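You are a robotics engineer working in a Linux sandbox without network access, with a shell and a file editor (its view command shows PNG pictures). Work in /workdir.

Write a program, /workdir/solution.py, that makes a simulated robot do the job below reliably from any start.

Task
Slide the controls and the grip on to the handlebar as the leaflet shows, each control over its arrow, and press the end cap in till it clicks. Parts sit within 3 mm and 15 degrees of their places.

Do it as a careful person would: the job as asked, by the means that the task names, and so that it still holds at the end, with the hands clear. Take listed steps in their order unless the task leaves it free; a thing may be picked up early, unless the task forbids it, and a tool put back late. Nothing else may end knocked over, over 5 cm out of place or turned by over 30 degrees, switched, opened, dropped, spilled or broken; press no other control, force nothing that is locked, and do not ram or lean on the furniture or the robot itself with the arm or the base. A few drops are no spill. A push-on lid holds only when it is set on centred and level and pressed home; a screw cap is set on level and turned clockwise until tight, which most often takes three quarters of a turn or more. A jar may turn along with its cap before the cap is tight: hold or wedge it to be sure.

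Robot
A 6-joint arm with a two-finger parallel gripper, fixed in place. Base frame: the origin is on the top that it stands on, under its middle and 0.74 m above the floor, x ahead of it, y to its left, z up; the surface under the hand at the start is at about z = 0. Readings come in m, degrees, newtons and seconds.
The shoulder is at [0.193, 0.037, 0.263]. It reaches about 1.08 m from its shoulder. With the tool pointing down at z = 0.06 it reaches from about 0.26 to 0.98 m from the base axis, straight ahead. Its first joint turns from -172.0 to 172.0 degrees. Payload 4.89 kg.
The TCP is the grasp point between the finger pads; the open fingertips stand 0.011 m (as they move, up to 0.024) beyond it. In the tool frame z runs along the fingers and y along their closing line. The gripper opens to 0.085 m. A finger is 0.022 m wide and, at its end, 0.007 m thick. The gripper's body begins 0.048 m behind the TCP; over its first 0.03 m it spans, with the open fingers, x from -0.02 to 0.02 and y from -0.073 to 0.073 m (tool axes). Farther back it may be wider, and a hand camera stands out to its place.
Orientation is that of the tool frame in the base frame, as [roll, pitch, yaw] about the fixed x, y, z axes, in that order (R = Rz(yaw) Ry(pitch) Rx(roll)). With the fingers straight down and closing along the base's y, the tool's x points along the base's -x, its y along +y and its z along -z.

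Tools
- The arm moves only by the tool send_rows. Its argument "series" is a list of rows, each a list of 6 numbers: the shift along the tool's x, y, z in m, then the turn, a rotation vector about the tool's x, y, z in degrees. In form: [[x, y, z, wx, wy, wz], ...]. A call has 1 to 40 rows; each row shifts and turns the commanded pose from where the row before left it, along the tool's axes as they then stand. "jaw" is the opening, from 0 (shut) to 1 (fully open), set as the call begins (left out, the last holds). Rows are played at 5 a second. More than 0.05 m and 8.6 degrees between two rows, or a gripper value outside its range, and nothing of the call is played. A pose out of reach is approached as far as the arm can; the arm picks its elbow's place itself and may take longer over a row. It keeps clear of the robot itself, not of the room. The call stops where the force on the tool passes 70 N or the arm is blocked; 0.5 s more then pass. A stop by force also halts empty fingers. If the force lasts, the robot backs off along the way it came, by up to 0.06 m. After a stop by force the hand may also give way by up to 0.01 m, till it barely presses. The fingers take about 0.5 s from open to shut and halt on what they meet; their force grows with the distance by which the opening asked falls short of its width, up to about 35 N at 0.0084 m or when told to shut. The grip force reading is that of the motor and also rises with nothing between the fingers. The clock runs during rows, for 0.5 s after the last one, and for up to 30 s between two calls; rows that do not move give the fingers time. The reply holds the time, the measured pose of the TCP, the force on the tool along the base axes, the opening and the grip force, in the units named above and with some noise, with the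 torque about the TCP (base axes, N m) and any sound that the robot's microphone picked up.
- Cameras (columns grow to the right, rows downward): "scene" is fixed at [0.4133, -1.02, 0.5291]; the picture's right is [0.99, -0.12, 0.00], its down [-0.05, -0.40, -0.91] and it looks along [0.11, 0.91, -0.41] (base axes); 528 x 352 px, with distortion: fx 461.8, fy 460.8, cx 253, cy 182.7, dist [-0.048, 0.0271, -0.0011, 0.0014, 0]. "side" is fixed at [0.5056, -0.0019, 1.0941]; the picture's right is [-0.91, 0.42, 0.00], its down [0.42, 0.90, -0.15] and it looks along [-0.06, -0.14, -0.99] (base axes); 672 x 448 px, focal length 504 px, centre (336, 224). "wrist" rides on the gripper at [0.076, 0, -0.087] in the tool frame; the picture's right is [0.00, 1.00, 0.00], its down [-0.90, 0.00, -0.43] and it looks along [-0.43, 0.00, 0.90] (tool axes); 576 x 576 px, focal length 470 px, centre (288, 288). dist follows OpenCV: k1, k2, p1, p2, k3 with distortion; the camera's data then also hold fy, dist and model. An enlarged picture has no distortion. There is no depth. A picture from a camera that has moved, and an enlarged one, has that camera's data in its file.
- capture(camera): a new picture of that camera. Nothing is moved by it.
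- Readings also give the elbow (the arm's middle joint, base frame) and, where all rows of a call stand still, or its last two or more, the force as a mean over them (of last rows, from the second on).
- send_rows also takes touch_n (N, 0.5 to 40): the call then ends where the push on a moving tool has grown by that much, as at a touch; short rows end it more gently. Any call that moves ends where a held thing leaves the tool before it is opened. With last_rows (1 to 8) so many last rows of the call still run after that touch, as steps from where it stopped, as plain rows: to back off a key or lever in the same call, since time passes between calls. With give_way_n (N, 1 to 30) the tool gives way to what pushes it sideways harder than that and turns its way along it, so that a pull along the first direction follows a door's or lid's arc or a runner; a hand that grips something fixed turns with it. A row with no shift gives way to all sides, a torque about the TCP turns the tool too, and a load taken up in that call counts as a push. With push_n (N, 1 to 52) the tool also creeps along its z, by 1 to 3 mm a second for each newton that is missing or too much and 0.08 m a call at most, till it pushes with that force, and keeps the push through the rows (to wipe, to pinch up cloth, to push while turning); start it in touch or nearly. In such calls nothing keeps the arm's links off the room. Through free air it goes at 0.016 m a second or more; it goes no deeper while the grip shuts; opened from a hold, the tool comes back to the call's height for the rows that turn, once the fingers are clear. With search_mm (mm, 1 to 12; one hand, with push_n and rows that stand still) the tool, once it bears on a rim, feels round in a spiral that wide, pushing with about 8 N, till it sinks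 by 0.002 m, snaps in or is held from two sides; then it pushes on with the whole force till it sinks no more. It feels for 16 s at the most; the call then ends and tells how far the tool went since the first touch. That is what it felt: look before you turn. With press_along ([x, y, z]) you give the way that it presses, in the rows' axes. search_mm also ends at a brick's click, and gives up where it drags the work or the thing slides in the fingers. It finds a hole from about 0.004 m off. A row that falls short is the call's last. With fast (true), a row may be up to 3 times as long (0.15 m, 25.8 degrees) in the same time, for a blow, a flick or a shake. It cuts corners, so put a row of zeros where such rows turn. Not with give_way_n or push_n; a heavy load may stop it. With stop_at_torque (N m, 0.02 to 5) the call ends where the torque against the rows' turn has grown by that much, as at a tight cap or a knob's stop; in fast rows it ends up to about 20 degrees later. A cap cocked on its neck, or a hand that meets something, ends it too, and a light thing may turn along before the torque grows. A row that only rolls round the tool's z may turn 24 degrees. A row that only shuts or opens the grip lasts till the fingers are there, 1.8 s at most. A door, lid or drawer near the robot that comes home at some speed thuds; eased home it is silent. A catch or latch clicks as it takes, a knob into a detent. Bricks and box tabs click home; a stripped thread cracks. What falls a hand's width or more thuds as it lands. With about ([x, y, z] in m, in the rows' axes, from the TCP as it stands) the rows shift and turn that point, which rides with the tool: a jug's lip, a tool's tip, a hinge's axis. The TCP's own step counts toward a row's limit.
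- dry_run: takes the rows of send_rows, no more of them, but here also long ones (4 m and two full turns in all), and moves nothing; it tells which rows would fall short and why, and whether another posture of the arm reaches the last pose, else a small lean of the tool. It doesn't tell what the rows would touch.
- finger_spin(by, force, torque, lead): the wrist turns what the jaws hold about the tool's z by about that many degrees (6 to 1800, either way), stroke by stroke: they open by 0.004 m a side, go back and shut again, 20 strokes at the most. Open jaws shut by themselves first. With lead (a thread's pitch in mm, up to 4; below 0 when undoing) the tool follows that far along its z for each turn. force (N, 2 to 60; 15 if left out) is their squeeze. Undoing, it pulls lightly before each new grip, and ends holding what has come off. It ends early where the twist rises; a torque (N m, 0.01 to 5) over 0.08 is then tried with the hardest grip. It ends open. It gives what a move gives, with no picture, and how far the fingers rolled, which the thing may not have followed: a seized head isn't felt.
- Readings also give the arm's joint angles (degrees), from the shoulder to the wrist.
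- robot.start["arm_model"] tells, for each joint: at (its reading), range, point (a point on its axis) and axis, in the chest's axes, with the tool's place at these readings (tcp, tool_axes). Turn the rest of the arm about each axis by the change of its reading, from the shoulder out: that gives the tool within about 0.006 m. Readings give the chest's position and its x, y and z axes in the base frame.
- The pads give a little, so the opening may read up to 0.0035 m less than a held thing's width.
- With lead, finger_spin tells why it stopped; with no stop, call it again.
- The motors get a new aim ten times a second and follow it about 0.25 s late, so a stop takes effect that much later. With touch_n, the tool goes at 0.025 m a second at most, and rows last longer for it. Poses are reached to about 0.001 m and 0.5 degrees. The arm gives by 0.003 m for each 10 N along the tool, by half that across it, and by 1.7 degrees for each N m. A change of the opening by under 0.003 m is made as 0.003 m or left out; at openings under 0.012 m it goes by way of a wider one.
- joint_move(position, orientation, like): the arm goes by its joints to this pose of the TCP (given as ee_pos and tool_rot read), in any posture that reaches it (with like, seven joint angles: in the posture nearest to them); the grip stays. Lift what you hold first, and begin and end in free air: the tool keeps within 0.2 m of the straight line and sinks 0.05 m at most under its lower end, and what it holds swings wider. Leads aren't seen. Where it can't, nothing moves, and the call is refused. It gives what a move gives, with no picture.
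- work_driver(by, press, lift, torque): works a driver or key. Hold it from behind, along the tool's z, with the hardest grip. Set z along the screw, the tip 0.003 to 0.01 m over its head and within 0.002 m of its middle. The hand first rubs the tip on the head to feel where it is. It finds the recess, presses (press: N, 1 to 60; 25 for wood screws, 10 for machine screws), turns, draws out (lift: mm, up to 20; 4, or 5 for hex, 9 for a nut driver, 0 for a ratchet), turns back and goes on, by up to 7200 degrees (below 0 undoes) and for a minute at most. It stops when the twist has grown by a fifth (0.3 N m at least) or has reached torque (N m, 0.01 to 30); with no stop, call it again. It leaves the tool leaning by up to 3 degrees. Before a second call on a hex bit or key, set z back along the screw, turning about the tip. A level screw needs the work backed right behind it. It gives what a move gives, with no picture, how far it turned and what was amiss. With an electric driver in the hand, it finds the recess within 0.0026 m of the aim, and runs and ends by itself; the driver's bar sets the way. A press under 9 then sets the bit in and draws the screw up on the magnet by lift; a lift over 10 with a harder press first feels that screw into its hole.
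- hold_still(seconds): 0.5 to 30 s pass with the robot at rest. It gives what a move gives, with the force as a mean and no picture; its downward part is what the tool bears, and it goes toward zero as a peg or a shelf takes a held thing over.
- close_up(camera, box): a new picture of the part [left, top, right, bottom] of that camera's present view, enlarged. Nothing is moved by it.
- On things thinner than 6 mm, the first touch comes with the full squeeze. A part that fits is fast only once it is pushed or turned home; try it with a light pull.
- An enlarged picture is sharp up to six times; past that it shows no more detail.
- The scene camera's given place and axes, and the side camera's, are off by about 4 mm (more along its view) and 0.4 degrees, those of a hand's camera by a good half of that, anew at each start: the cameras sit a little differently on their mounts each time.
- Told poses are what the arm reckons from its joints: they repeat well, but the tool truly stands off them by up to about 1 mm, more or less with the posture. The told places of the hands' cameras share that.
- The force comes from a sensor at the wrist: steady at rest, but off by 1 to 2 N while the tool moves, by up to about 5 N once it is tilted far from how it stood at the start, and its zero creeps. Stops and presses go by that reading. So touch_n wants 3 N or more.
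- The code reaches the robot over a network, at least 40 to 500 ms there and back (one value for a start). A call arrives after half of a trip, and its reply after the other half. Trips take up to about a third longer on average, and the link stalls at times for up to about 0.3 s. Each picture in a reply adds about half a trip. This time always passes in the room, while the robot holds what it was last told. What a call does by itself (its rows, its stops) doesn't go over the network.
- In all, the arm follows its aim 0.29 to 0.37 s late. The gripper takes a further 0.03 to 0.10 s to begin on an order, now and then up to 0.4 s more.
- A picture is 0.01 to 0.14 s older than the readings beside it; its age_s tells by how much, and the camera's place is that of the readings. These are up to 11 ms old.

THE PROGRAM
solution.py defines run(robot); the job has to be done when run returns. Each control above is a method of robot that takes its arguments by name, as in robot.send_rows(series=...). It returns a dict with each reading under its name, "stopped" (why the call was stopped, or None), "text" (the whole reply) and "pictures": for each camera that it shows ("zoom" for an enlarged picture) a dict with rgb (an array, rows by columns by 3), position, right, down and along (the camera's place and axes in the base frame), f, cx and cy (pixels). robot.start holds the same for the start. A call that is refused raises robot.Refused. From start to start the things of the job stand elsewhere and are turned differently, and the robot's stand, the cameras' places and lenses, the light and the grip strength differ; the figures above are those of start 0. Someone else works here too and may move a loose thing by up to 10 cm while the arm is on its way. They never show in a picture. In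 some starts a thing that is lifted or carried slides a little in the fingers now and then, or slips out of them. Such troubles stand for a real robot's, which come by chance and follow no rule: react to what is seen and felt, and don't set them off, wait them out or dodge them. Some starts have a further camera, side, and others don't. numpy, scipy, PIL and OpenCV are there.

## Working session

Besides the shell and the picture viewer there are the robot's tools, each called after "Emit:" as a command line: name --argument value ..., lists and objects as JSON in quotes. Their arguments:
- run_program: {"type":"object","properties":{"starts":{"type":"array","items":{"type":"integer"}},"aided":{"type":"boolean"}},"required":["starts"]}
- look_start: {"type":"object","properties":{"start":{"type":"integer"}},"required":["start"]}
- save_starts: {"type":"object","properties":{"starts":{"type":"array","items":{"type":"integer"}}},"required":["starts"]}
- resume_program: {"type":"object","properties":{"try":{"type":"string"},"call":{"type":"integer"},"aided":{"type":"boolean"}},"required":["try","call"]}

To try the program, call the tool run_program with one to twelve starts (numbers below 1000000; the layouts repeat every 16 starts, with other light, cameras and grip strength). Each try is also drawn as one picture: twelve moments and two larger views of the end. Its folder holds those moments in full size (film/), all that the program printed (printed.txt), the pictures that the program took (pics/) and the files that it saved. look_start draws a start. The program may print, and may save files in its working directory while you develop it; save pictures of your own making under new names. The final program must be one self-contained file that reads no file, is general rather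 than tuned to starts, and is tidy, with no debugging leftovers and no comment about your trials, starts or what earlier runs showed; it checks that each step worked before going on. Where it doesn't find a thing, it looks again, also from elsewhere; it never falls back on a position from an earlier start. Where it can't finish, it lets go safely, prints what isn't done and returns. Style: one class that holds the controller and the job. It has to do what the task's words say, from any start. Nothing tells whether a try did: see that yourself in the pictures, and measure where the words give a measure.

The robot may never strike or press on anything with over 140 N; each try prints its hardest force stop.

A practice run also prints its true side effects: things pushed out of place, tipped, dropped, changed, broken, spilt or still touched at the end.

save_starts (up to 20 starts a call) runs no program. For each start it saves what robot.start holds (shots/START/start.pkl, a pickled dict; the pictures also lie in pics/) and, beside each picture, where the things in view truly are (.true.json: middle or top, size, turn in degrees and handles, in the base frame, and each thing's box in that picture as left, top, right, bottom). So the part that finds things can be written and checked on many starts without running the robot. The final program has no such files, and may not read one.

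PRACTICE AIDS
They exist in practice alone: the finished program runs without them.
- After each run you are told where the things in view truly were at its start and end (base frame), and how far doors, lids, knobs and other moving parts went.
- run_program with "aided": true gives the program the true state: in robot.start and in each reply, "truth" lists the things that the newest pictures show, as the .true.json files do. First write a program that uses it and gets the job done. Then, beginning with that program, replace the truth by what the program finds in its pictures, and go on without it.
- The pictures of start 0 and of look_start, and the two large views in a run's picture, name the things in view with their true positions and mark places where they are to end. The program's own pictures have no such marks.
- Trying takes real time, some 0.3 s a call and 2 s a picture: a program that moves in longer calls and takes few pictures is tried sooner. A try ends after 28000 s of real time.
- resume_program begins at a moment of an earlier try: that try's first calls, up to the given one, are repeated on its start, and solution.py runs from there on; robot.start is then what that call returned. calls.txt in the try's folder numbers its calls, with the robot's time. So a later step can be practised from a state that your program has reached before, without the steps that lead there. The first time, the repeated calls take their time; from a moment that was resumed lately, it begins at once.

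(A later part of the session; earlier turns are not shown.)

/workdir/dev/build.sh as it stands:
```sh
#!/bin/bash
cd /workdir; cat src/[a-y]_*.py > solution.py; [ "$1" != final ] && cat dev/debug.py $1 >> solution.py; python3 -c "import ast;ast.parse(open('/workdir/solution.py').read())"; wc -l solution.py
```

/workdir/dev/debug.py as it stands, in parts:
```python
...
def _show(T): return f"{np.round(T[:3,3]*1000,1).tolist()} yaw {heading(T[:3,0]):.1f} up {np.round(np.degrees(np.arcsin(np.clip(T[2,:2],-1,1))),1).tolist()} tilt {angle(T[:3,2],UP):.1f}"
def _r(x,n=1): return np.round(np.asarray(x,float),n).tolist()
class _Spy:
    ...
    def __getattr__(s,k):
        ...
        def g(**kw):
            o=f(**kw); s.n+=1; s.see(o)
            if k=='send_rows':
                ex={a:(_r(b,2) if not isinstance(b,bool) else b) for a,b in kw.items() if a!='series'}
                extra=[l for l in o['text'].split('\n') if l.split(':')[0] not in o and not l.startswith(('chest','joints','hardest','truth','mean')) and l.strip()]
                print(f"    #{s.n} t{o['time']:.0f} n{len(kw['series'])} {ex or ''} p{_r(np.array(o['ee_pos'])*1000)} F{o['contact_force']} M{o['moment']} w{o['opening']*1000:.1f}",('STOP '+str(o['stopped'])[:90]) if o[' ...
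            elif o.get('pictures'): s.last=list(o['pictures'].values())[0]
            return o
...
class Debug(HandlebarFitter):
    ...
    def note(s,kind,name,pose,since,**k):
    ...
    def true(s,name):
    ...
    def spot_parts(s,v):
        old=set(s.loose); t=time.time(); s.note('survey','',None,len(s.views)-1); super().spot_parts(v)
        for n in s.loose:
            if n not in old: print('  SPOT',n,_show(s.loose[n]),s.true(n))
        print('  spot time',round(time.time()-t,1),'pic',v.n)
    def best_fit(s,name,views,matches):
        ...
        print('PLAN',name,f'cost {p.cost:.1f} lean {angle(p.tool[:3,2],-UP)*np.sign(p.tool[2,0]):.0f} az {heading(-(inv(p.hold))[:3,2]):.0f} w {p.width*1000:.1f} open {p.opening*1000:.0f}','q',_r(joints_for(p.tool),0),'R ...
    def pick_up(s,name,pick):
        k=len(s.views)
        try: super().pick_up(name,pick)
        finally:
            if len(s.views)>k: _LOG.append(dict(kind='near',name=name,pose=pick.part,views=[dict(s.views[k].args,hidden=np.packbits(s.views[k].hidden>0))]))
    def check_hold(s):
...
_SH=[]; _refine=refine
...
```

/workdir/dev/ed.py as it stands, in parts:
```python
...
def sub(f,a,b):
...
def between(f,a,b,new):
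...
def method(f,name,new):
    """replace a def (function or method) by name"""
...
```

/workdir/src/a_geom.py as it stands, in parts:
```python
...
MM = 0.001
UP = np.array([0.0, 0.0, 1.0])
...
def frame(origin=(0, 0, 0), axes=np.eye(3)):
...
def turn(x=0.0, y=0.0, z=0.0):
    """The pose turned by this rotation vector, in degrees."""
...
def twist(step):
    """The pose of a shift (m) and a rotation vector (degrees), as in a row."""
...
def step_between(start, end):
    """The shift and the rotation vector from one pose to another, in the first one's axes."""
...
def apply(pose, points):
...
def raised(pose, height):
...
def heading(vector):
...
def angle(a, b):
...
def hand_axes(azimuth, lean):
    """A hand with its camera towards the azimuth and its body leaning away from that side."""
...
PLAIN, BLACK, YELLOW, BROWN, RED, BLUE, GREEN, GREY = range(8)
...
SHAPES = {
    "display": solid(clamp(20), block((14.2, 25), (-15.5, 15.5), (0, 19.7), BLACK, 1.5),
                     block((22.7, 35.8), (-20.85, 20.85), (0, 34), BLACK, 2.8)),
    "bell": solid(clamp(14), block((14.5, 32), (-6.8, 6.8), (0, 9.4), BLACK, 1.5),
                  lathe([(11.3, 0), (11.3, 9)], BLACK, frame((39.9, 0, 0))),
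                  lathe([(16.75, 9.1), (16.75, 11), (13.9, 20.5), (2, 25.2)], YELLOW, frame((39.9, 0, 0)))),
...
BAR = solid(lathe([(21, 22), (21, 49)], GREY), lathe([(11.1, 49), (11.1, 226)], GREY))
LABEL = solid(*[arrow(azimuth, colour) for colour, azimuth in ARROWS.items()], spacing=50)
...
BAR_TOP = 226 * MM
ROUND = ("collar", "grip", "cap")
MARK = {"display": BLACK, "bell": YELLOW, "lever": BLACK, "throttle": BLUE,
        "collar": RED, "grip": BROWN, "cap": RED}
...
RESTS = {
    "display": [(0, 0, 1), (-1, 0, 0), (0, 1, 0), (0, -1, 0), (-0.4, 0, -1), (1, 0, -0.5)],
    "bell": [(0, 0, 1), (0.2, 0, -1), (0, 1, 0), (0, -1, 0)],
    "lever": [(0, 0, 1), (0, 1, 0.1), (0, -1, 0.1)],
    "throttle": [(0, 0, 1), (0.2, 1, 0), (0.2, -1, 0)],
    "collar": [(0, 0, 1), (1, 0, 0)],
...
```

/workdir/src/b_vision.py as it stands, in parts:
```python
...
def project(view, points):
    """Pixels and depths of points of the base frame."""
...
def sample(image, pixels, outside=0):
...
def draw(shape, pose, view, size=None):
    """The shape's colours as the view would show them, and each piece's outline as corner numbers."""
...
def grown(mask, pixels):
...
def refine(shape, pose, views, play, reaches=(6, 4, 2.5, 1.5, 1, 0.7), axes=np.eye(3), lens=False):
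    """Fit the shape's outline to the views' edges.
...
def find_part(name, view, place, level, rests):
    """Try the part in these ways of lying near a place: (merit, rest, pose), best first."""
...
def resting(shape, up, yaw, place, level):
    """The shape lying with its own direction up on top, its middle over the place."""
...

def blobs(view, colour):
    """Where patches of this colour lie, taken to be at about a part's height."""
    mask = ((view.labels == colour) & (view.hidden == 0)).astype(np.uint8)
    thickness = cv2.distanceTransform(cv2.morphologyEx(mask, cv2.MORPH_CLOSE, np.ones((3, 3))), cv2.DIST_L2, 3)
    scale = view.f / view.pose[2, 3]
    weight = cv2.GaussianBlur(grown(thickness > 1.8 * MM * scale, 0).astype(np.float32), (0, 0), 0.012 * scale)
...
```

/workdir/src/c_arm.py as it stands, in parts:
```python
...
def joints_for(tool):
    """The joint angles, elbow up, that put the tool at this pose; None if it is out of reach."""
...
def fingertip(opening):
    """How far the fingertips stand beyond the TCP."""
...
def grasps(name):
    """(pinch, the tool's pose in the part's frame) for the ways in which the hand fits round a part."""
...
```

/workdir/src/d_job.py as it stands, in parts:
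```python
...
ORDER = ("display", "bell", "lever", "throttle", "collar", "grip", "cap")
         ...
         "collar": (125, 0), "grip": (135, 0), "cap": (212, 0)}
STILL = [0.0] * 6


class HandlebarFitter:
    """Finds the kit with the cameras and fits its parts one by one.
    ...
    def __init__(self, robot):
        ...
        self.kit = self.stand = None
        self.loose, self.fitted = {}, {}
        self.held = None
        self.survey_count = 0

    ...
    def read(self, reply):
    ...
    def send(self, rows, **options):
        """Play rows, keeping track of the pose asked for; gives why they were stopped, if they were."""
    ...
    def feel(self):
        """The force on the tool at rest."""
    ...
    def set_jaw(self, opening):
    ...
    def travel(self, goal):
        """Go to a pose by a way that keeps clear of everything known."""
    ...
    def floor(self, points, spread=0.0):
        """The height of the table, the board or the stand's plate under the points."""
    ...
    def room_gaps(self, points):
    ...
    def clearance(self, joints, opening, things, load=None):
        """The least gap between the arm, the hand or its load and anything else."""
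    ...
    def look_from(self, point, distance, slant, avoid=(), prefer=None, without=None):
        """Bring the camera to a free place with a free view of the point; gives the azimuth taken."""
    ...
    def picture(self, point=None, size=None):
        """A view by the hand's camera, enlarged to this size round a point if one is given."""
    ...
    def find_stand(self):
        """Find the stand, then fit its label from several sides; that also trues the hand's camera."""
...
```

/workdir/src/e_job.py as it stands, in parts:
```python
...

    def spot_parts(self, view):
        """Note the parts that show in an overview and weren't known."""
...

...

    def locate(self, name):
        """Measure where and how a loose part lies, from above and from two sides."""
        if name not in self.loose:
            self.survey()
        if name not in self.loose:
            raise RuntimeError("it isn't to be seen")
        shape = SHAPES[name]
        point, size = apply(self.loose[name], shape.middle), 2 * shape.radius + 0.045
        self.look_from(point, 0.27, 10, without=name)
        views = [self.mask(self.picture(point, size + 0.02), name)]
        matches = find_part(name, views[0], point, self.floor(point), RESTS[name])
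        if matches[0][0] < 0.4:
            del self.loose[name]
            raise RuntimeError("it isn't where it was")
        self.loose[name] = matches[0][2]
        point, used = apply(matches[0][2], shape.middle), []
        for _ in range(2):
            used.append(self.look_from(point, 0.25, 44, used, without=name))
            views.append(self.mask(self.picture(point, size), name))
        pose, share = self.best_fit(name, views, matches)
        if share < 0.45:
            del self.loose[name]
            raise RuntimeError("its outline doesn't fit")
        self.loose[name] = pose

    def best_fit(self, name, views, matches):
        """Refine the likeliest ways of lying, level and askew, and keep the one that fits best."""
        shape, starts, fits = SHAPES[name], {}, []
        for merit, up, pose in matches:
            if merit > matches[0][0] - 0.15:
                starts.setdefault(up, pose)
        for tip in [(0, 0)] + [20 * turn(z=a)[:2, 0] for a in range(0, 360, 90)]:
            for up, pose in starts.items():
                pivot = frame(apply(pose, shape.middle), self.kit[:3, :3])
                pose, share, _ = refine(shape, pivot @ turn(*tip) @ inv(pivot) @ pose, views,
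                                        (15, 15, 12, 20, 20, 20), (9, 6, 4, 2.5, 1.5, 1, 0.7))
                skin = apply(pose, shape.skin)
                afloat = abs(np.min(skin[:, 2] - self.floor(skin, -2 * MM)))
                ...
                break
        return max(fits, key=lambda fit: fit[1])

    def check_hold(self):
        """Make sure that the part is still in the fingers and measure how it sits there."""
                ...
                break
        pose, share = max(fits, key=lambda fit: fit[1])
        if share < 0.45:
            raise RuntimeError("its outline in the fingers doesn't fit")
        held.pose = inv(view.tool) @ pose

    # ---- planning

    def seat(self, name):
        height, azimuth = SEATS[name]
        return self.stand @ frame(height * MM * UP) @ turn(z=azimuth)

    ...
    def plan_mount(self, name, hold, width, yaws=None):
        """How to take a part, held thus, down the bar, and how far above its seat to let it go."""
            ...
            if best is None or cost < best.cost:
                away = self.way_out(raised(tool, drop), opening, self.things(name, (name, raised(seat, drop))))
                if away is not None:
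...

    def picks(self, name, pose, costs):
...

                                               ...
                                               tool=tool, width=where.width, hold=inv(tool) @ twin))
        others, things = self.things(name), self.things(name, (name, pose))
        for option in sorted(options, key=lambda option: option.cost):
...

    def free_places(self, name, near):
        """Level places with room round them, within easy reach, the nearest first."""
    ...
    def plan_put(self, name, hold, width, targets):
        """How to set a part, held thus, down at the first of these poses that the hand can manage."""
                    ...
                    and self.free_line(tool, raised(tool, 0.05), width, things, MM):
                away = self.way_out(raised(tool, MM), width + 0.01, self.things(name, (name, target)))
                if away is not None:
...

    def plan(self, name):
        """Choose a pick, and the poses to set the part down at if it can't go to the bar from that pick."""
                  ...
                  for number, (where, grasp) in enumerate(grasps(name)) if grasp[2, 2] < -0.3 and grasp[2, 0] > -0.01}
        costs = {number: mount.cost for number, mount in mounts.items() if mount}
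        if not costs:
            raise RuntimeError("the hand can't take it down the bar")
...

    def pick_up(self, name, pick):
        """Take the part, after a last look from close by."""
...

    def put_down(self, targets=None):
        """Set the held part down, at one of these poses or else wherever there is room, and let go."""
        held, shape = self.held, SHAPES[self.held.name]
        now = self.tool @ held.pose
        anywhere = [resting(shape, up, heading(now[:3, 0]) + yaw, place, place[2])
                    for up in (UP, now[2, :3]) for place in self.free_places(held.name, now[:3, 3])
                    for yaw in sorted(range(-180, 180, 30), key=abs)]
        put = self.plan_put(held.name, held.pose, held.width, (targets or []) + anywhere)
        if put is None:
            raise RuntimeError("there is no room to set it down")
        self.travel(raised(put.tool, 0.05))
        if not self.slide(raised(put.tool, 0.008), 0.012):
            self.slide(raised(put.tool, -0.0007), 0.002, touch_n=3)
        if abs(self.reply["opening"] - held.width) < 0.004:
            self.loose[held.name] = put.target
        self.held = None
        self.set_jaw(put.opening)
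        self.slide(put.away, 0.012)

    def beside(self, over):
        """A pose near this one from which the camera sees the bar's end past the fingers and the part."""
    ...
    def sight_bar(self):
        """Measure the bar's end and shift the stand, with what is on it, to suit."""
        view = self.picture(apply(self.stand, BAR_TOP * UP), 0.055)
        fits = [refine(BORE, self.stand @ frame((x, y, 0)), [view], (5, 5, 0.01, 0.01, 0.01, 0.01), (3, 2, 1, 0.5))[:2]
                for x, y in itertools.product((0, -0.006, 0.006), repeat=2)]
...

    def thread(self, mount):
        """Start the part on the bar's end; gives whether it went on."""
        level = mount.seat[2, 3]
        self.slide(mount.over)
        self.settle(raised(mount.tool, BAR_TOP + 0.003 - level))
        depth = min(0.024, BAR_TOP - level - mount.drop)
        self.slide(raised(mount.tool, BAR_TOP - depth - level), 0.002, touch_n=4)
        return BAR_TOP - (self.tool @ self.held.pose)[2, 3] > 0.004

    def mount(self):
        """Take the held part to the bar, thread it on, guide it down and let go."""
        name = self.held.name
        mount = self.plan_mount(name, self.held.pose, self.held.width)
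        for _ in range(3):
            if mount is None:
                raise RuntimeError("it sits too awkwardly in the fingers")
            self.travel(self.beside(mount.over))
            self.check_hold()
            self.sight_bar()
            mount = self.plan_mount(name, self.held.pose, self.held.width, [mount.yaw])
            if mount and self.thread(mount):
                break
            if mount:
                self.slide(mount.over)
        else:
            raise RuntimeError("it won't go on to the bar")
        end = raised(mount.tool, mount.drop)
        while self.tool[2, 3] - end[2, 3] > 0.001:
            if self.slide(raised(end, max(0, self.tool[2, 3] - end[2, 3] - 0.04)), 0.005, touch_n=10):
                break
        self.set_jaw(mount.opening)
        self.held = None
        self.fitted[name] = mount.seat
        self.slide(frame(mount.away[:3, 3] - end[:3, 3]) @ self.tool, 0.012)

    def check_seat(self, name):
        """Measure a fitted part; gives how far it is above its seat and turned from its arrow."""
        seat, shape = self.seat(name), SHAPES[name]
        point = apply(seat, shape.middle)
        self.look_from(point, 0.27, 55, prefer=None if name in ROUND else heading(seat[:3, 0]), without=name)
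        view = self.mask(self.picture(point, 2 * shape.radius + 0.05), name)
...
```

View /workdir/start0/pics/000_scene.png

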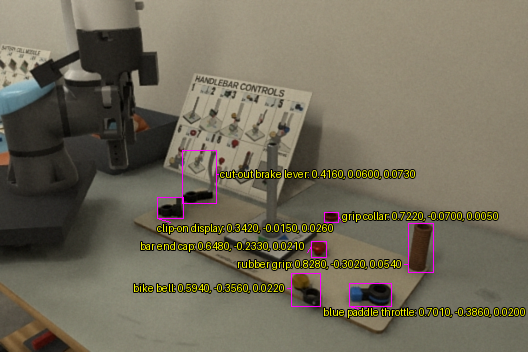

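```bash
cd /workdir; cat > dev/e5.py <<'EOF'
exec(open('/workdir/dev/ed.py').read())
# ---- vision helper
sub('b_vision.py','''def blobs(view, colour):''','''def showing(shape, pose, view):
    """The share of the shape that the view has in sight, and the share of that in the right colours."""
    in_sight = np.mean(sample(view.hidden, project(view, apply(pose, shape.skin[::5]))[0], 1) == 0)
    if in_sight < 0.1:
        return 0.0, 0.0
    canvas = draw(shape, pose, view)[0]
    open_to_view = (canvas != PLAIN) & (canvas != GREY) & (view.hidden == 0)
    return in_sight, np.sum(open_to_view & (canvas == view.labels)) / max(1, open_to_view.sum())


def blobs(view, colour):''')
# ---- job basics
sub('d_job.py','''        self.loose, self.fitted = {}, {}
''','''        self.loose, self.fitted, self.merits = {}, {}, {}
''')
method('d_job.py','slide','''
    def follow(self, poses, **options):
        return self.send([step_between(a, b) for a, b in zip([self.asked, *poses], poses)], **options)

    def slide(self, goal, stride=0.02, **options):
        """Go straight to a pose; gives why the move was stopped, if it was."""
        change = step_between(self.asked, goal)
        count = int(max(norm(change[:3]) / stride, norm(change[3:]) / 6)) + 1
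        return self.follow([self.asked @ twist(change * (k + 1) / count) for k in range(count)], **options)
''')
method('d_job.py','things','''
    def things(self, without=None, close=None, room=0.0):
        """Points on the bar and the parts, with the room to leave round each.

        The part named by without is left out, or else taken at the pose close, with that room.
        """
        sets = [(apply(self.stand, BAR.skin), 0)]
        sets += [(apply(pose, SHAPES[n].skin), 0) for n, pose in self.fitted.items() if n != without]
        sets += [(apply(pose, SHAPES[n].skin), 0.004) for n, pose in self.loose.items() if n != without]
        if close is not None:
            sets.append((apply(close, SHAPES[without].skin), room))
        points = np.concatenate([skin for skin, _ in sets])
        return SimpleNamespace(points=points, tree=cKDTree(points),
                               room=np.concatenate([np.full(len(skin), room) for skin, room in sets]))
''')
method('d_job.py','mask','''
    def mask(self, view, *without):
        """Mark what the fingers, the stand and all parts but these cover in a view."""
        view.hidden = view.fingers.copy()
        others = [(SHAPES[n], pose) for n, pose in {**self.loose, **self.fitted}.items() if n not in without]
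        for shape, pose in [(BAR, self.stand)] + [(LABEL, self.stand)] * bool(without) + others:
            if apply(inv(view.pose) @ pose, shape.corners)[:, 2].min() > 0.01:
                view.hidden |= grown(draw(shape, pose, view)[0], 0.006 * view.f)
        return view
''')
method('e_job.py','spot_parts','''
    def forget(self, name):
        self.loose.pop(name, None)
        self.merits.pop(name, None)

    def spot_parts(self, view):
        """Bring what is known of the loose parts in line with an overview, the best matches first."""
        names = [name for name in ORDER if name not in self.fitted]
        self.mask(view, *names)
        for name, pose in list(self.loose.items()):
            in_sight, right = showing(SHAPES[name], pose, view)
            if in_sight > 0.75 and right < 0.35:
                self.forget(name)
            elif right > 0.35 and self.merits[name] > SURE:
                names.remove(name)
        self.mask(view, *names, None)
        matches = []
        for name in names:
            for place in blobs(view, MARK[name]):
                if self.room_gaps(place[None] * (1, 1, 0) + 0.04 * UP)[0] > 0.005:
                    merit, _, pose = find_part(name, view, place, self.floor(place), RESTS[name][:1])[0]
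                    matches.append((merit, name, pose, place))
        self.claim(view, names, [match[:3] for match in matches], SURE)
        matches = [match[:3] for match in matches] + [
            (merit - 0.04, name, pose) for _, name, _, place in matches
            if name in names and not sample(view.hidden, project(view, place[None])[0])[0]
            for merit, _, pose in find_part(name, view, place, self.floor(place), RESTS[name][1:])[:1]]
        self.claim(view, names, matches, 0.4)

    def claim(self, view, names, matches, enough):
        """Give each of the names its best match that no better one overlaps, and strike it off."""
        for merit, name, pose in sorted(matches, key=lambda match: -match[0]):
            canvas = draw(SHAPES[name], pose, view)[0]
            if merit > enough and name in names and np.mean(view.hidden[(canvas > 0) & (canvas != GREY)]) < 0.4:
                names.remove(name)
                view.hidden |= grown(canvas * (canvas != GREY), 0.004 * view.f)
                middle = apply(pose, SHAPES[name].middle)
                rivals = [n for n, other in self.loose.items()
                          if n == name or norm(apply(other, SHAPES[n].middle) - middle) < 0.025]
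                if all(merit > self.merits[n] for n in rivals):
                    for rival in rivals:
                        self.forget(rival)
                    self.loose[name], self.merits[name] = pose, merit
''')
method('e_job.py','survey','''
    def survey(self, *first):
        """Look over the bench, from one place after another, until all the loose parts are known for sure."""
        places = [(-0.17, 0, 0), (0.2, -0.03, 0), (0, -0.2, 10), (0.05, 0.1, 20), (-0.3, -0.1, 15), (0.35, 0.05, 20),
                  (0.3, -0.25, 10)]
        self.survey_count += 1
        for point, slant in [(point, 5) for point in first] + [(apply(self.kit, (x, y, 0.02)), s) for x, y, s in places]:
            if all(name in self.fitted or self.merits.get(name, 0) > SURE for name in ORDER):
                return
            try:
                self.look_from(point, 0.48, slant + 8 * (self.survey_count % 3 - 1))
            except RuntimeError:
                continue
            self.spot_parts(self.picture())
''')
method('e_job.py','locate','''
    def locate(self, name):
        """Measure where and how a loose part lies, from above and from two sides."""
        shape = SHAPES[name]
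        if name not in self.loose:
            self.survey()
        if name not in self.loose:
            raise RuntimeError("it isn't to be seen")
        point, size = apply(self.loose[name], shape.middle), 2 * shape.radius + 0.045
        self.look_from(point, 0.3, 10, without=name)
        self.spot_parts(self.picture())
        self.survey(point) if len(self.loose) + len(self.fitted) < len(ORDER) else None
        if name not in self.loose:
            raise RuntimeError("it isn't to be seen")
        if norm(apply(self.loose[name], shape.middle) - point) > 0.02 or not self.in_view(point):
            point = apply(self.loose[name], shape.middle)
            self.look_from(point, 0.3, 10, without=name)
        views = [self.mask(self.picture(point, size + 0.02), name)]
        matches = find_part(name, views[0], point, self.floor(point), RESTS[name])
        if matches[0][0] < 0.4:
            self.forget(name)
            raise RuntimeError("it isn't where it was")
        self.loose[name] = matches[0][2]
        point, used = apply(matches[0][2], shape.middle), []
        for _ in range(2):
            used.append(self.look_from(point, 0.25, 44, used, without=name))
            views.append(self.mask(self.picture(point, size), name))
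        pose, share = self.best_fit(name, views, matches)
        if share < 0.5:
            self.forget(name)
            raise RuntimeError("its outline doesn't fit")
        self.loose[name], self.merits[name] = pose, max(share, SURE + 0.01)

    def in_view(self, point):
        local = apply(inv(self.tool @ self.lens), point)
        return local[2] < 0.43 and angle(local, UP) < 10
''')
sub('e_job.py','''        return max(fits, key=lambda fit: fit[1])

    def check_hold''','''        pose, share = max(fits, key=lambda fit: fit[1])
        if angle(pose[:3, 2], UP) < 7:
            middle = apply(pose, shape.middle)
            level = resting(shape, UP, heading(pose[:3, 0]), middle, self.floor(middle))
            level, level_share, _ = refine(shape, level, views, (3, 3, 0.7, 0.01, 0.01, 5), (2.5, 1.5, 1, 0.7))
            if level_share > share - 0.07:
                return level, level_share
        return pose, share

    def check_hold''')
sub('d_job.py','STILL = [0.0] * 6\n','STILL = [0.0] * 6\nSURE = 0.6\n')
# ---- planning
sub('e_job.py','self.things(name, (name, raised(seat, drop)))','self.things(name, raised(seat, drop), -2.5 * MM)')
sub('e_job.py','self.things(name, (name, pose))','self.things(name, pose)')
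sub('e_job.py','self.things(name, (name, target))','self.things(name, target, -2.5 * MM)')
sub('e_job.py','''        costs = {number: mount.cost for number, mount in mounts.items() if mount}
''','''        costs = {number: mount.cost + 0.25 * norm(grasps(name)[number][0].centre[:2]) / MM
                 for number, mount in mounts.items() if mount}
''')
# ---- handling
between('e_job.py','    def pick_up(self, name, pick):','    def put_down(','''    def take(self, name, pick):
        """Shut the fingers on the part, after a last look from close by."""
        shape = SHAPES[name]
        self.set_jaw(pick.opening)
        self.travel(pick.near)
        view = self.mask(self.picture(apply(pick.part, shape.middle), 2 * shape.radius + 0.03), name)
        pose, share, _ = refine(shape, pick.part, [view], (3, 3, 0.15, 0.2, 0.2, 0.2 if name in ROUND else 4),
                                (3, 2, 1.2, 0.8))
        if share < 0.4 or norm(pose[:3, 3] - pick.part[:3, 3]) > 0.005:
            raise RuntimeError("it isn't where it was")
        tool = pose @ inv(pick.hold)
        if self.slide(tool @ twist(0.6 * step_between(tool, pick.near))) or self.slide(tool, 0.004, touch_n=6):
            self.slide(pick.near)
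            raise RuntimeError("the fingers met something")
        self.set_jaw(0)
        if abs(self.reply["opening"] - pick.width) > 0.003:
            self.set_jaw(pick.opening)
            self.slide(pick.near)
            raise RuntimeError("the fingers didn't shut on it")
        self.held = SimpleNamespace(name=name, pose=inv(self.tool) @ pose, width=pick.width)

    def pick_up(self, name, pick):
        self.take(name, pick)
        self.forget(name)
        self.slide(raised(self.asked, 0.05), 0.01)
        self.check_hold()

    def holding(self):
        return self.held is not None and self.reply["opening"] > 0.6 * self.held.width

    def let_go(self, opening, away):
        """Open the fingers and draw them back by this shift."""
        self.held = None
        self.set_jaw(opening)
        self.slide(frame(away) @ self.asked, 0.01)

''')
method('e_job.py','put_down','''
    def put_down(self, targets=None):
        """Set the held part down, at one of these poses or else wherever there is room, and let go."""
        held, shape = self.held, SHAPES[self.held.name]
        now = self.tool @ held.pose
        anywhere = [resting(shape, up, heading(now[:3, 0]) + yaw, place, place[2])
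                    for up in (UP, now[2, :3], -held.pose[2, :3]) for place in self.free_places(held.name, now[:3, 3])
                    for yaw in sorted(range(-180, 180, 30), key=abs)]
        put = self.plan_put(held.name, held.pose, held.width, (targets or []) + anywhere)
        if put is None:
            raise RuntimeError("there is no room to set it down")
        self.travel(raised(put.tool, 0.05))
        if not self.slide(raised(put.tool, 0.012), 0.012):
            self.slide(raised(put.tool, -0.0007), 0.001, touch_n=3.5)
        if self.holding():
            self.loose[held.name], self.merits[held.name] = put.target, SURE + 0.01
        self.let_go(put.opening, (put.away - put.tool)[:3, 3])
''')
sub('e_job.py','(5, 5, 0.01, 0.01, 0.01, 0.01)','(5, 5, 0.3, 0.01, 0.01, 0.01)')
between('e_job.py','    def thread(self, mount):',None,'''    def thread(self, mount):
        """Start the part on the bar by light pecks, which the bar's chamfer steers; gives whether it went on."""
        entry = raised(mount.tool, BAR_TOP - mount.seat[2, 3])
        for offset in [0 * UP] + [1.6 * MM * turn(z=azimuth)[:3, 0] for azimuth in (0, 180, 90, 270)]:
            aim = frame(offset) @ entry
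            self.slide(raised(aim, 0.003), 0.006)
            for _ in range(3):
                stopped = self.slide(raised(aim, -0.007), 0.0007, touch_n=3.5)
                if not self.holding():
                    raise RuntimeError("it slipped out over the bar")
                if not stopped or entry[2, 3] - self.tool[2, 3] > 0.0045:
                    return True
                aim = frame((self.tool - aim)[:3, 3] * (1, 1, 0)) @ aim
        return False

    def lower(self, end, unloaded):
        """Guide the held part down the bar to the tool's pose end, giving way where the bar pushes it aside."""
        end = frame((self.asked - end)[:3, 3] * (1, 1, 0)) @ end
        stops = 0
        while self.holding() and stops < 4 and self.asked[2, 3] - end[2, 3] > 0.0005:
            left = self.asked[2, 3] - end[2, 3]
            push = (np.array(self.reply["contact_force"]) - unloaded) * (1, 1, 0)
            end = frame(np.clip(push / 7000, -MM, MM)) @ end
            if left > 0.006:
                stopped = self.slide(raised(end, max(0.004, left - 0.03)), 0.003, touch_n=5)
            else:
                stopped = self.slide(end, 0.001, touch_n=4)
            stops = stops + 1 + (left < 0.006) if stopped else 0

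    def mount(self):
        """Take the held part to the bar, thread it on, guide it down and let go."""
        name = self.held.name
        mount = self.plan_mount(name, self.held.pose, self.held.width)
        for _ in range(3):
            if mount is None:
                raise RuntimeError("it sits too awkwardly in the fingers")
            self.travel(self.beside(mount.over))
            self.sight_bar()
            self.check_hold()
            mount = self.plan_mount(name, self.held.pose, self.held.width, [mount.yaw])
            if mount is None:
                continue
            self.slide(mount.over)
            unloaded = self.feel()
            self.fitted[name] = mount.seat
            if self.thread(mount):
                end = raised(mount.tool, mount.drop)
                self.lower(end, unloaded)
                self.let_go(mount.opening, (mount.away - end)[:3, 3])
                return
            self.slide(mount.over)
            del self.fitted[name]
        raise RuntimeError("it won't go on to the bar")

    def check_seat(self, name):
        """Find a part on the bar; gives its pose, or None if it isn't there."""
        seat, shape = self.seat(name), SHAPES[name]
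        point = apply(seat, shape.middle)
        self.look_from(point, 0.27, 55, prefer=None if name in ROUND else heading(seat[:3, 0]), without=name)
        view = self.mask(self.picture(point, 2 * shape.radius + 0.05), name)
        fits = [refine(shape, raised(seat, high), [view], (0.7, 0.7, 8, 1, 1, 12), (5, 3, 2, 1.2, 0.8))[:2]
                for high in (0, 0.008, 0.016, 0.026)]
        pose, share = max(fits, key=lambda fit: fit[1])
        return pose, share

    def press_cap(self):
        """Push the end cap home with the shut fingers."""
        self.set_jaw(0)
        top = apply(self.seat("cap"), (0, 0, 0.024))
        things = self.things()
        options = [frame(top + (fingertip(0) + 0.02) * UP) @ hand_axes(azimuth, 0) for azimuth in range(0, 360, 30)]
        options = [tool for tool in options if self.clearance(joints_for(tool), 0, things) > 0.012]
        tool = min(options, key=lambda tool: np.abs(joints_for(tool) - self.joints).max())
        self.travel(tool)
        self.slide(raised(tool, -0.024), 0.002, touch_n=4)
        for _ in range(3):
            self.send([STILL] * 12, push_n=12 + 12 * _)
        self.slide(raised(tool, 0.04))

    def fit(self, name):
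        """Get one part on to its seat."""
        reason = None
        for _ in range(8):
            try:
                if self.held:
                    self.recover()
                self.locate(name)
                pick, targets = self.plan(name)
                self.pick_up(name, pick)
                if targets:
                    self.put_down(targets)
                    continue
                self.mount()
                if name == "cap":
                    self.press_cap()
                self.check_seat(name)
                return
            except RuntimeError as error:
                reason = error
                print(f"{name}: {error}")
        raise RuntimeError(f"the {name} isn't fitted: {reason}")

    def recover(self):
        """After a setback, set down what the hand still holds."""
        if self.holding():
            self.put_down()
        self.held = None

    def run(self):
        try:
            self.find_stand()
            self.survey()
            for name in ORDER:
                self.fit(name)
        except RuntimeError as error:
            print(f"Not done: {error}")


def run(robot):
    HandlebarFitter(robot).run()
''')
EOF
python3 dev/e5.py && python3 - <<'EOF'
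s=open('/workdir/dev/debug.py').read()
s=s.replace("""        old=set(s.loose); t=time.time(); s.note('survey','',None,len(s.views)-1); super().spot_parts(v)
        for n in s.loose:
            if n not in old: print('  SPOT',n,_show(s.loose[n]),s.true(n))
        print('  spot time',round(time.time()-t,1),'pic',v.n)""","""        old=dict(s.loose); t=time.time(); s.note('survey','',None,len(s.views)-1,merits=dict(s.merits),truth=dict(s.robot.truth)); super().spot_parts(v)
        for n in s.loose:
            if old.get(n) is not s.loose[n]: print('  SPOT',n,f'{s.merits[n]:.2f}',_show(s.loose[n]),s.true(n))
        for n in old:
            if n not in s.loose: print('  LOST',n)
        print('  spot time',round(time.time()-t,1),'pic',v.n)""")
s=s.replace("""    def pick_up(s,name,pick):
        k=len(s.views)
        try: super().pick_up(name,pick)
        finally:
""","""    def take(s,name,pick):
        k=len(s.views); _SH.clear()
        try: super().take(name,pick)
        finally:
            print('  TAKE share',_r(_SH,2),'shift',_r((s.tool@s.held.pose-pick.part)[:3,3]*1000) if s.held else '','w',s.reply['opening'])
""")
s=s.replace("""('STOP '+str(o['stopped'])[:90]) if o['stopped'] else '',('HEARD '+str(o['heard'])) if o.get('heard') else '',' | '.join(extra)[:200] if o['stopped'] or 'push_n' in kw else '')""","""('STOP '+str(o['stopped']).replace('the force on the tool changed by as much as was asked','touch')[:70]) if o['stopped'] else '',('HEARD '+str(o['heard'])) if o.get('heard') else '',' | '.join(extra)[:200] if 'push_n' in kw else '')""")
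s=s.replace(" M{o['moment']} w{"," w{")
open('/workdir/dev/debug.py','w').write(s)
EOF
bash dev/build.sh; timeout 500 python3 dev/t12.py 0 1
```

```text
1437 solution.py
layout 0
   display cost -7.8 lean 38 az -0 open 9 mount 4.6 drop 0 lean 38 q [-54.  27. 129. 149.  53.  78.] 2.4
   bell cost -4.7 lean 52 az 142 open 16 mount 5.3 drop 12 lean 52 q [-46.  40.  94.  88.  62.  24.] 5.3
   lever cost -19.5 lean -45 az 92 open 16 RESTAGE 6.4
      to [-209.4   32.8    9. ] yaw 85.0 up [0. 0.] tilt 0.0
   lever cost -12.9 lean 52 az -160 open 16 mount 2.5 drop 4 lean 53 q [-54.  30. 115. 113.  46.  48.] 2.6
   throttle cost -17.1 lean 52 az -0 open 16 mount 1.1 drop 0 lean 53 q [-36.  46.  76.  70.  83.   6.] 6.6
   collar cost -4.9 lean 52 az -0 open 16 mount 1.1 drop 0 lean 53 q [-36.  44.  75.  67.  83.   6.] 5.2
   grip cost -20.0 lean 0 az -0 open 16 mount 0.0 drop 0 lean 0 q [-32.  11. 112. 123.  90.  13.] 1.2
   cap cost -5.0 lean 7 az 0 open 16 mount 0.2 drop 0 lean 7 q [-33.  12. 104. 109.  88.  12.] 0.7
layout 1
   display cost -19.9 lean 15 az -0 open 16 RESTAGE 4.1
      to [-232.8 -220.     0. ] yaw 180.0 up [0. 0.] tilt 0.0
   display cost -13.0 lean 52 az -180 open 16 mount 2.5 drop 4 lean 52 q [-67.  44.  89.  83.  72.  15.] 2.0
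   bell cost -4.0 lean 52 az 0 open 16 mount 6.0 drop 14 lean 52 q [-41.  44.  88.  87. 122. -28.] 4.9
   lever cost -10.9 lean 45 az 160 open 16 mount 4.6 drop 10 lean 45 q [ -37.   32.  129.  177.  133. -113.] 2.5
   throttle cost -16.1 lean 45 az -142 open 16 mount 1.0 drop 0 lean 45 q [-37.  30. 112. 127. 133. -69.] 6.2
   collar cost -4.9 lean 52 az 0 open 16 mount 1.1 drop 0 lean 52 q [-41.  39.  87.  81. 122. -28.] 7.0
   grip cost -20.0 lean 0 az -0 open 16 mount 0.0 drop 0 lean 0 q [-57.   8. 115. 124.  90.   3.] 4.3
   cap cost -5.9 lean -52 az -0 open 16 RESTAGE 1.9
      to [-192.  -70.   25.] yaw 180.0 up [90.  0.] tilt 90.0
   cap cost -3.4 lean -45 az -0 open 16 mount 0.9 drop 0 lean 45 q [-58.  32.  77.  64.  88.   2.] 1.9
```

Emit:
run_program --starts '[0]' --aided true

```text
start 0: the program ran to its end; ended at 397 s after 212 calls; force stops 0; side effects: none; picture: runs/014_start0/film.png
truly, at the start (base frame, m): clip-on display middle [0.342, -0.015, 0.026], turned 90.0 degrees; bike bell middle [0.594, -0.356, 0.022], turned -163.0 degrees; cut-out brake lever middle [0.416, 0.06, 0.073], turned 102.0 degrees; blue paddle throttle middle [0.701, -0.386, 0.02], turned -98.0 degrees; grip collar middle [0.722, -0.07, 0.005], turned -52.0 degrees; rubber grip middle [0.828, -0.302, 0.054], turned -123.0 degrees; bar end cap middle [0.648, -0.233, 0.021], turned 125.0 degrees
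truly, at the end (base frame, m): clip-on display middle [0.556, -0.165, 0.066], turned -45.0 degrees; bike bell middle [0.549, -0.147, 0.082], turned -133.0 degrees; cut-out brake lever middle [0.496, -0.349, 0.014], turned 44.0 degrees; blue paddle throttle middle [0.701, -0.386, 0.02], turned -98.0 degrees; grip collar middle [0.722, -0.07, 0.005], turned -52.0 degrees; rubber grip middle [0.828, -0.302, 0.054], turned -123.0 degrees; bar end cap middle [0.648, -0.233, 0.021], turned 125.0 degrees; handlebar stand middle [0.562, -0.159, 0.118], turned -45.0 degrees; handlebar kit board middle [0.555, -0.166, 0.005], turned -45.0 degrees
336 n4 {'jaw': 0.0} p[420.1, -253.1, 30.6] F[-1.3, -0.3, -0.1] w0.0   
    #177 t338 n4 {'jaw': 0.31} p[420.1, -253.1, 30.6] F[-1.5, -0.2, 0.1] w26.1   
    #178 t340 n4  p[405.8, -232.3, 85.1] F[-0.8, -0.8, -0.5] w26.1   
  TAKE share [0.7] shift  w 0.0261
lever: the fingers didn't shut on it
    #179 t343 n12  p[444.8, -324.0, 202.9] F[-0.6, 0.5, -0.7] w26.1   
  spot time 0.0 pic 180
    #182 t345 n6  p[411.6, -387.0, 138.9] F[0.4, 0.4, -1.2] w26.1   
    #184 t348 n12  p[384.6, -285.2, 138.3] F[-0.3, -1.1, -0.4] w26.1   
LOCATE lever merit 0.62 share 0.49 [450.9, -302.5, 13.8] yaw -128.3 up [8.0, -82.0] tilt 90.3 TRUE [479.0, -331.4] z[-11.0, 39.0] yaw -46.0 tilt 91 (0.2s)
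lever: its outline doesn't fit
    #186 t352 n12  p[433.1, -69.9, 389.1] F[0.2, 0.1, -1.1] w26.1   
  spot time 0.0 pic 187
    #188 t354 n9  p[652.7, -332.0, 388.0] F[-0.2, -0.7, -0.3] w26.1   
  spot time 0.5 pic 189
    #190 t357 n6  p[450.2, -285.0, 387.9] F[0.2, -0.3, -1.0] w26.1   
  SPOT lever 0.61 [430.2, -326.2, 15.3] yaw 45.0 up [0.0, 84.3] tilt 84.3 TRUE [479.0, -331.4] z[-11.0, 39.0] yaw -46.0 tilt 91
  spot time 0.7 pic 191
    #192 t360 n6  p[451.1, -319.2, 209.1] F[-0.3, -0.2, -0.6] w26.1   
  spot time 0.0 pic 193
    #195 t363 n9  p[449.8, -244.1, 138.8] F[-0.8, 0.0, 0.0] w26.1   
    #197 t367 n17  p[524.2, -318.7, 139.1] F[-1.0, 0.9, -0.2] w26.1   
LOCATE lever merit 0.67 share 0.85 [429.6, -328.8, 16.1] yaw 51.2 up [-8.1, 81.8] tilt 89.5 TRUE [479.0, -331.4] z[-11.0, 39.0] yaw -46.0 tilt 91 (0.4s)
lever: the hand can't get at it
    #199 t375 n6  p[450.9, -320.9, 207.5] F[-0.3, -0.6, -1.0] w26.1   
  spot time 0.0 pic 200
    #202 t377 n6  p[522.2, -300.7, 138.6] F[-1.2, 0.8, -0.4] w26.1   
    #204 t382 n17  p[430.2, -247.7, 139.4] F[-0.8, -0.2, -0.1] w26.1   
LOCATE lever merit 0.68 share 0.68 [429.6, -328.6, 16.7] yaw 50.9 up [-7.6, 82.3] tilt 91.2 TRUE [479.0, -331.4] z[-11.0, 39.0] yaw -46.0 tilt 91 (0.4s)
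lever: the hand can't get at it
    #206 t390 n10  p[450.1, -320.3, 207.9] F[0.1, 0.2, -0.9] w26.1   
  spot time 0.0 pic 207
    #209 t393 n9  p[449.1, -244.9, 138.8] F[-1.0, 0.1, -0.2] w26.1   
    #211 t397 n17  p[523.2, -319.4, 138.6] F[-1.0, 1.1, -0.4] w26.1   
LOCATE lever merit 0.67 share 0.76 [429.8, -328.6, 16.5] yaw 51.1 up [-7.8, 82.2] tilt 90.4 TRUE [479.0, -331.4] z[-11.0, 39.0] yaw -46.0 tilt 91 (0.4s)
lever: the hand can't get at it
Not done: the lever isn't fitted: the hand can't get at it
END real 730 cpu 64 calls 212 pictures 73 sim 397.2
```

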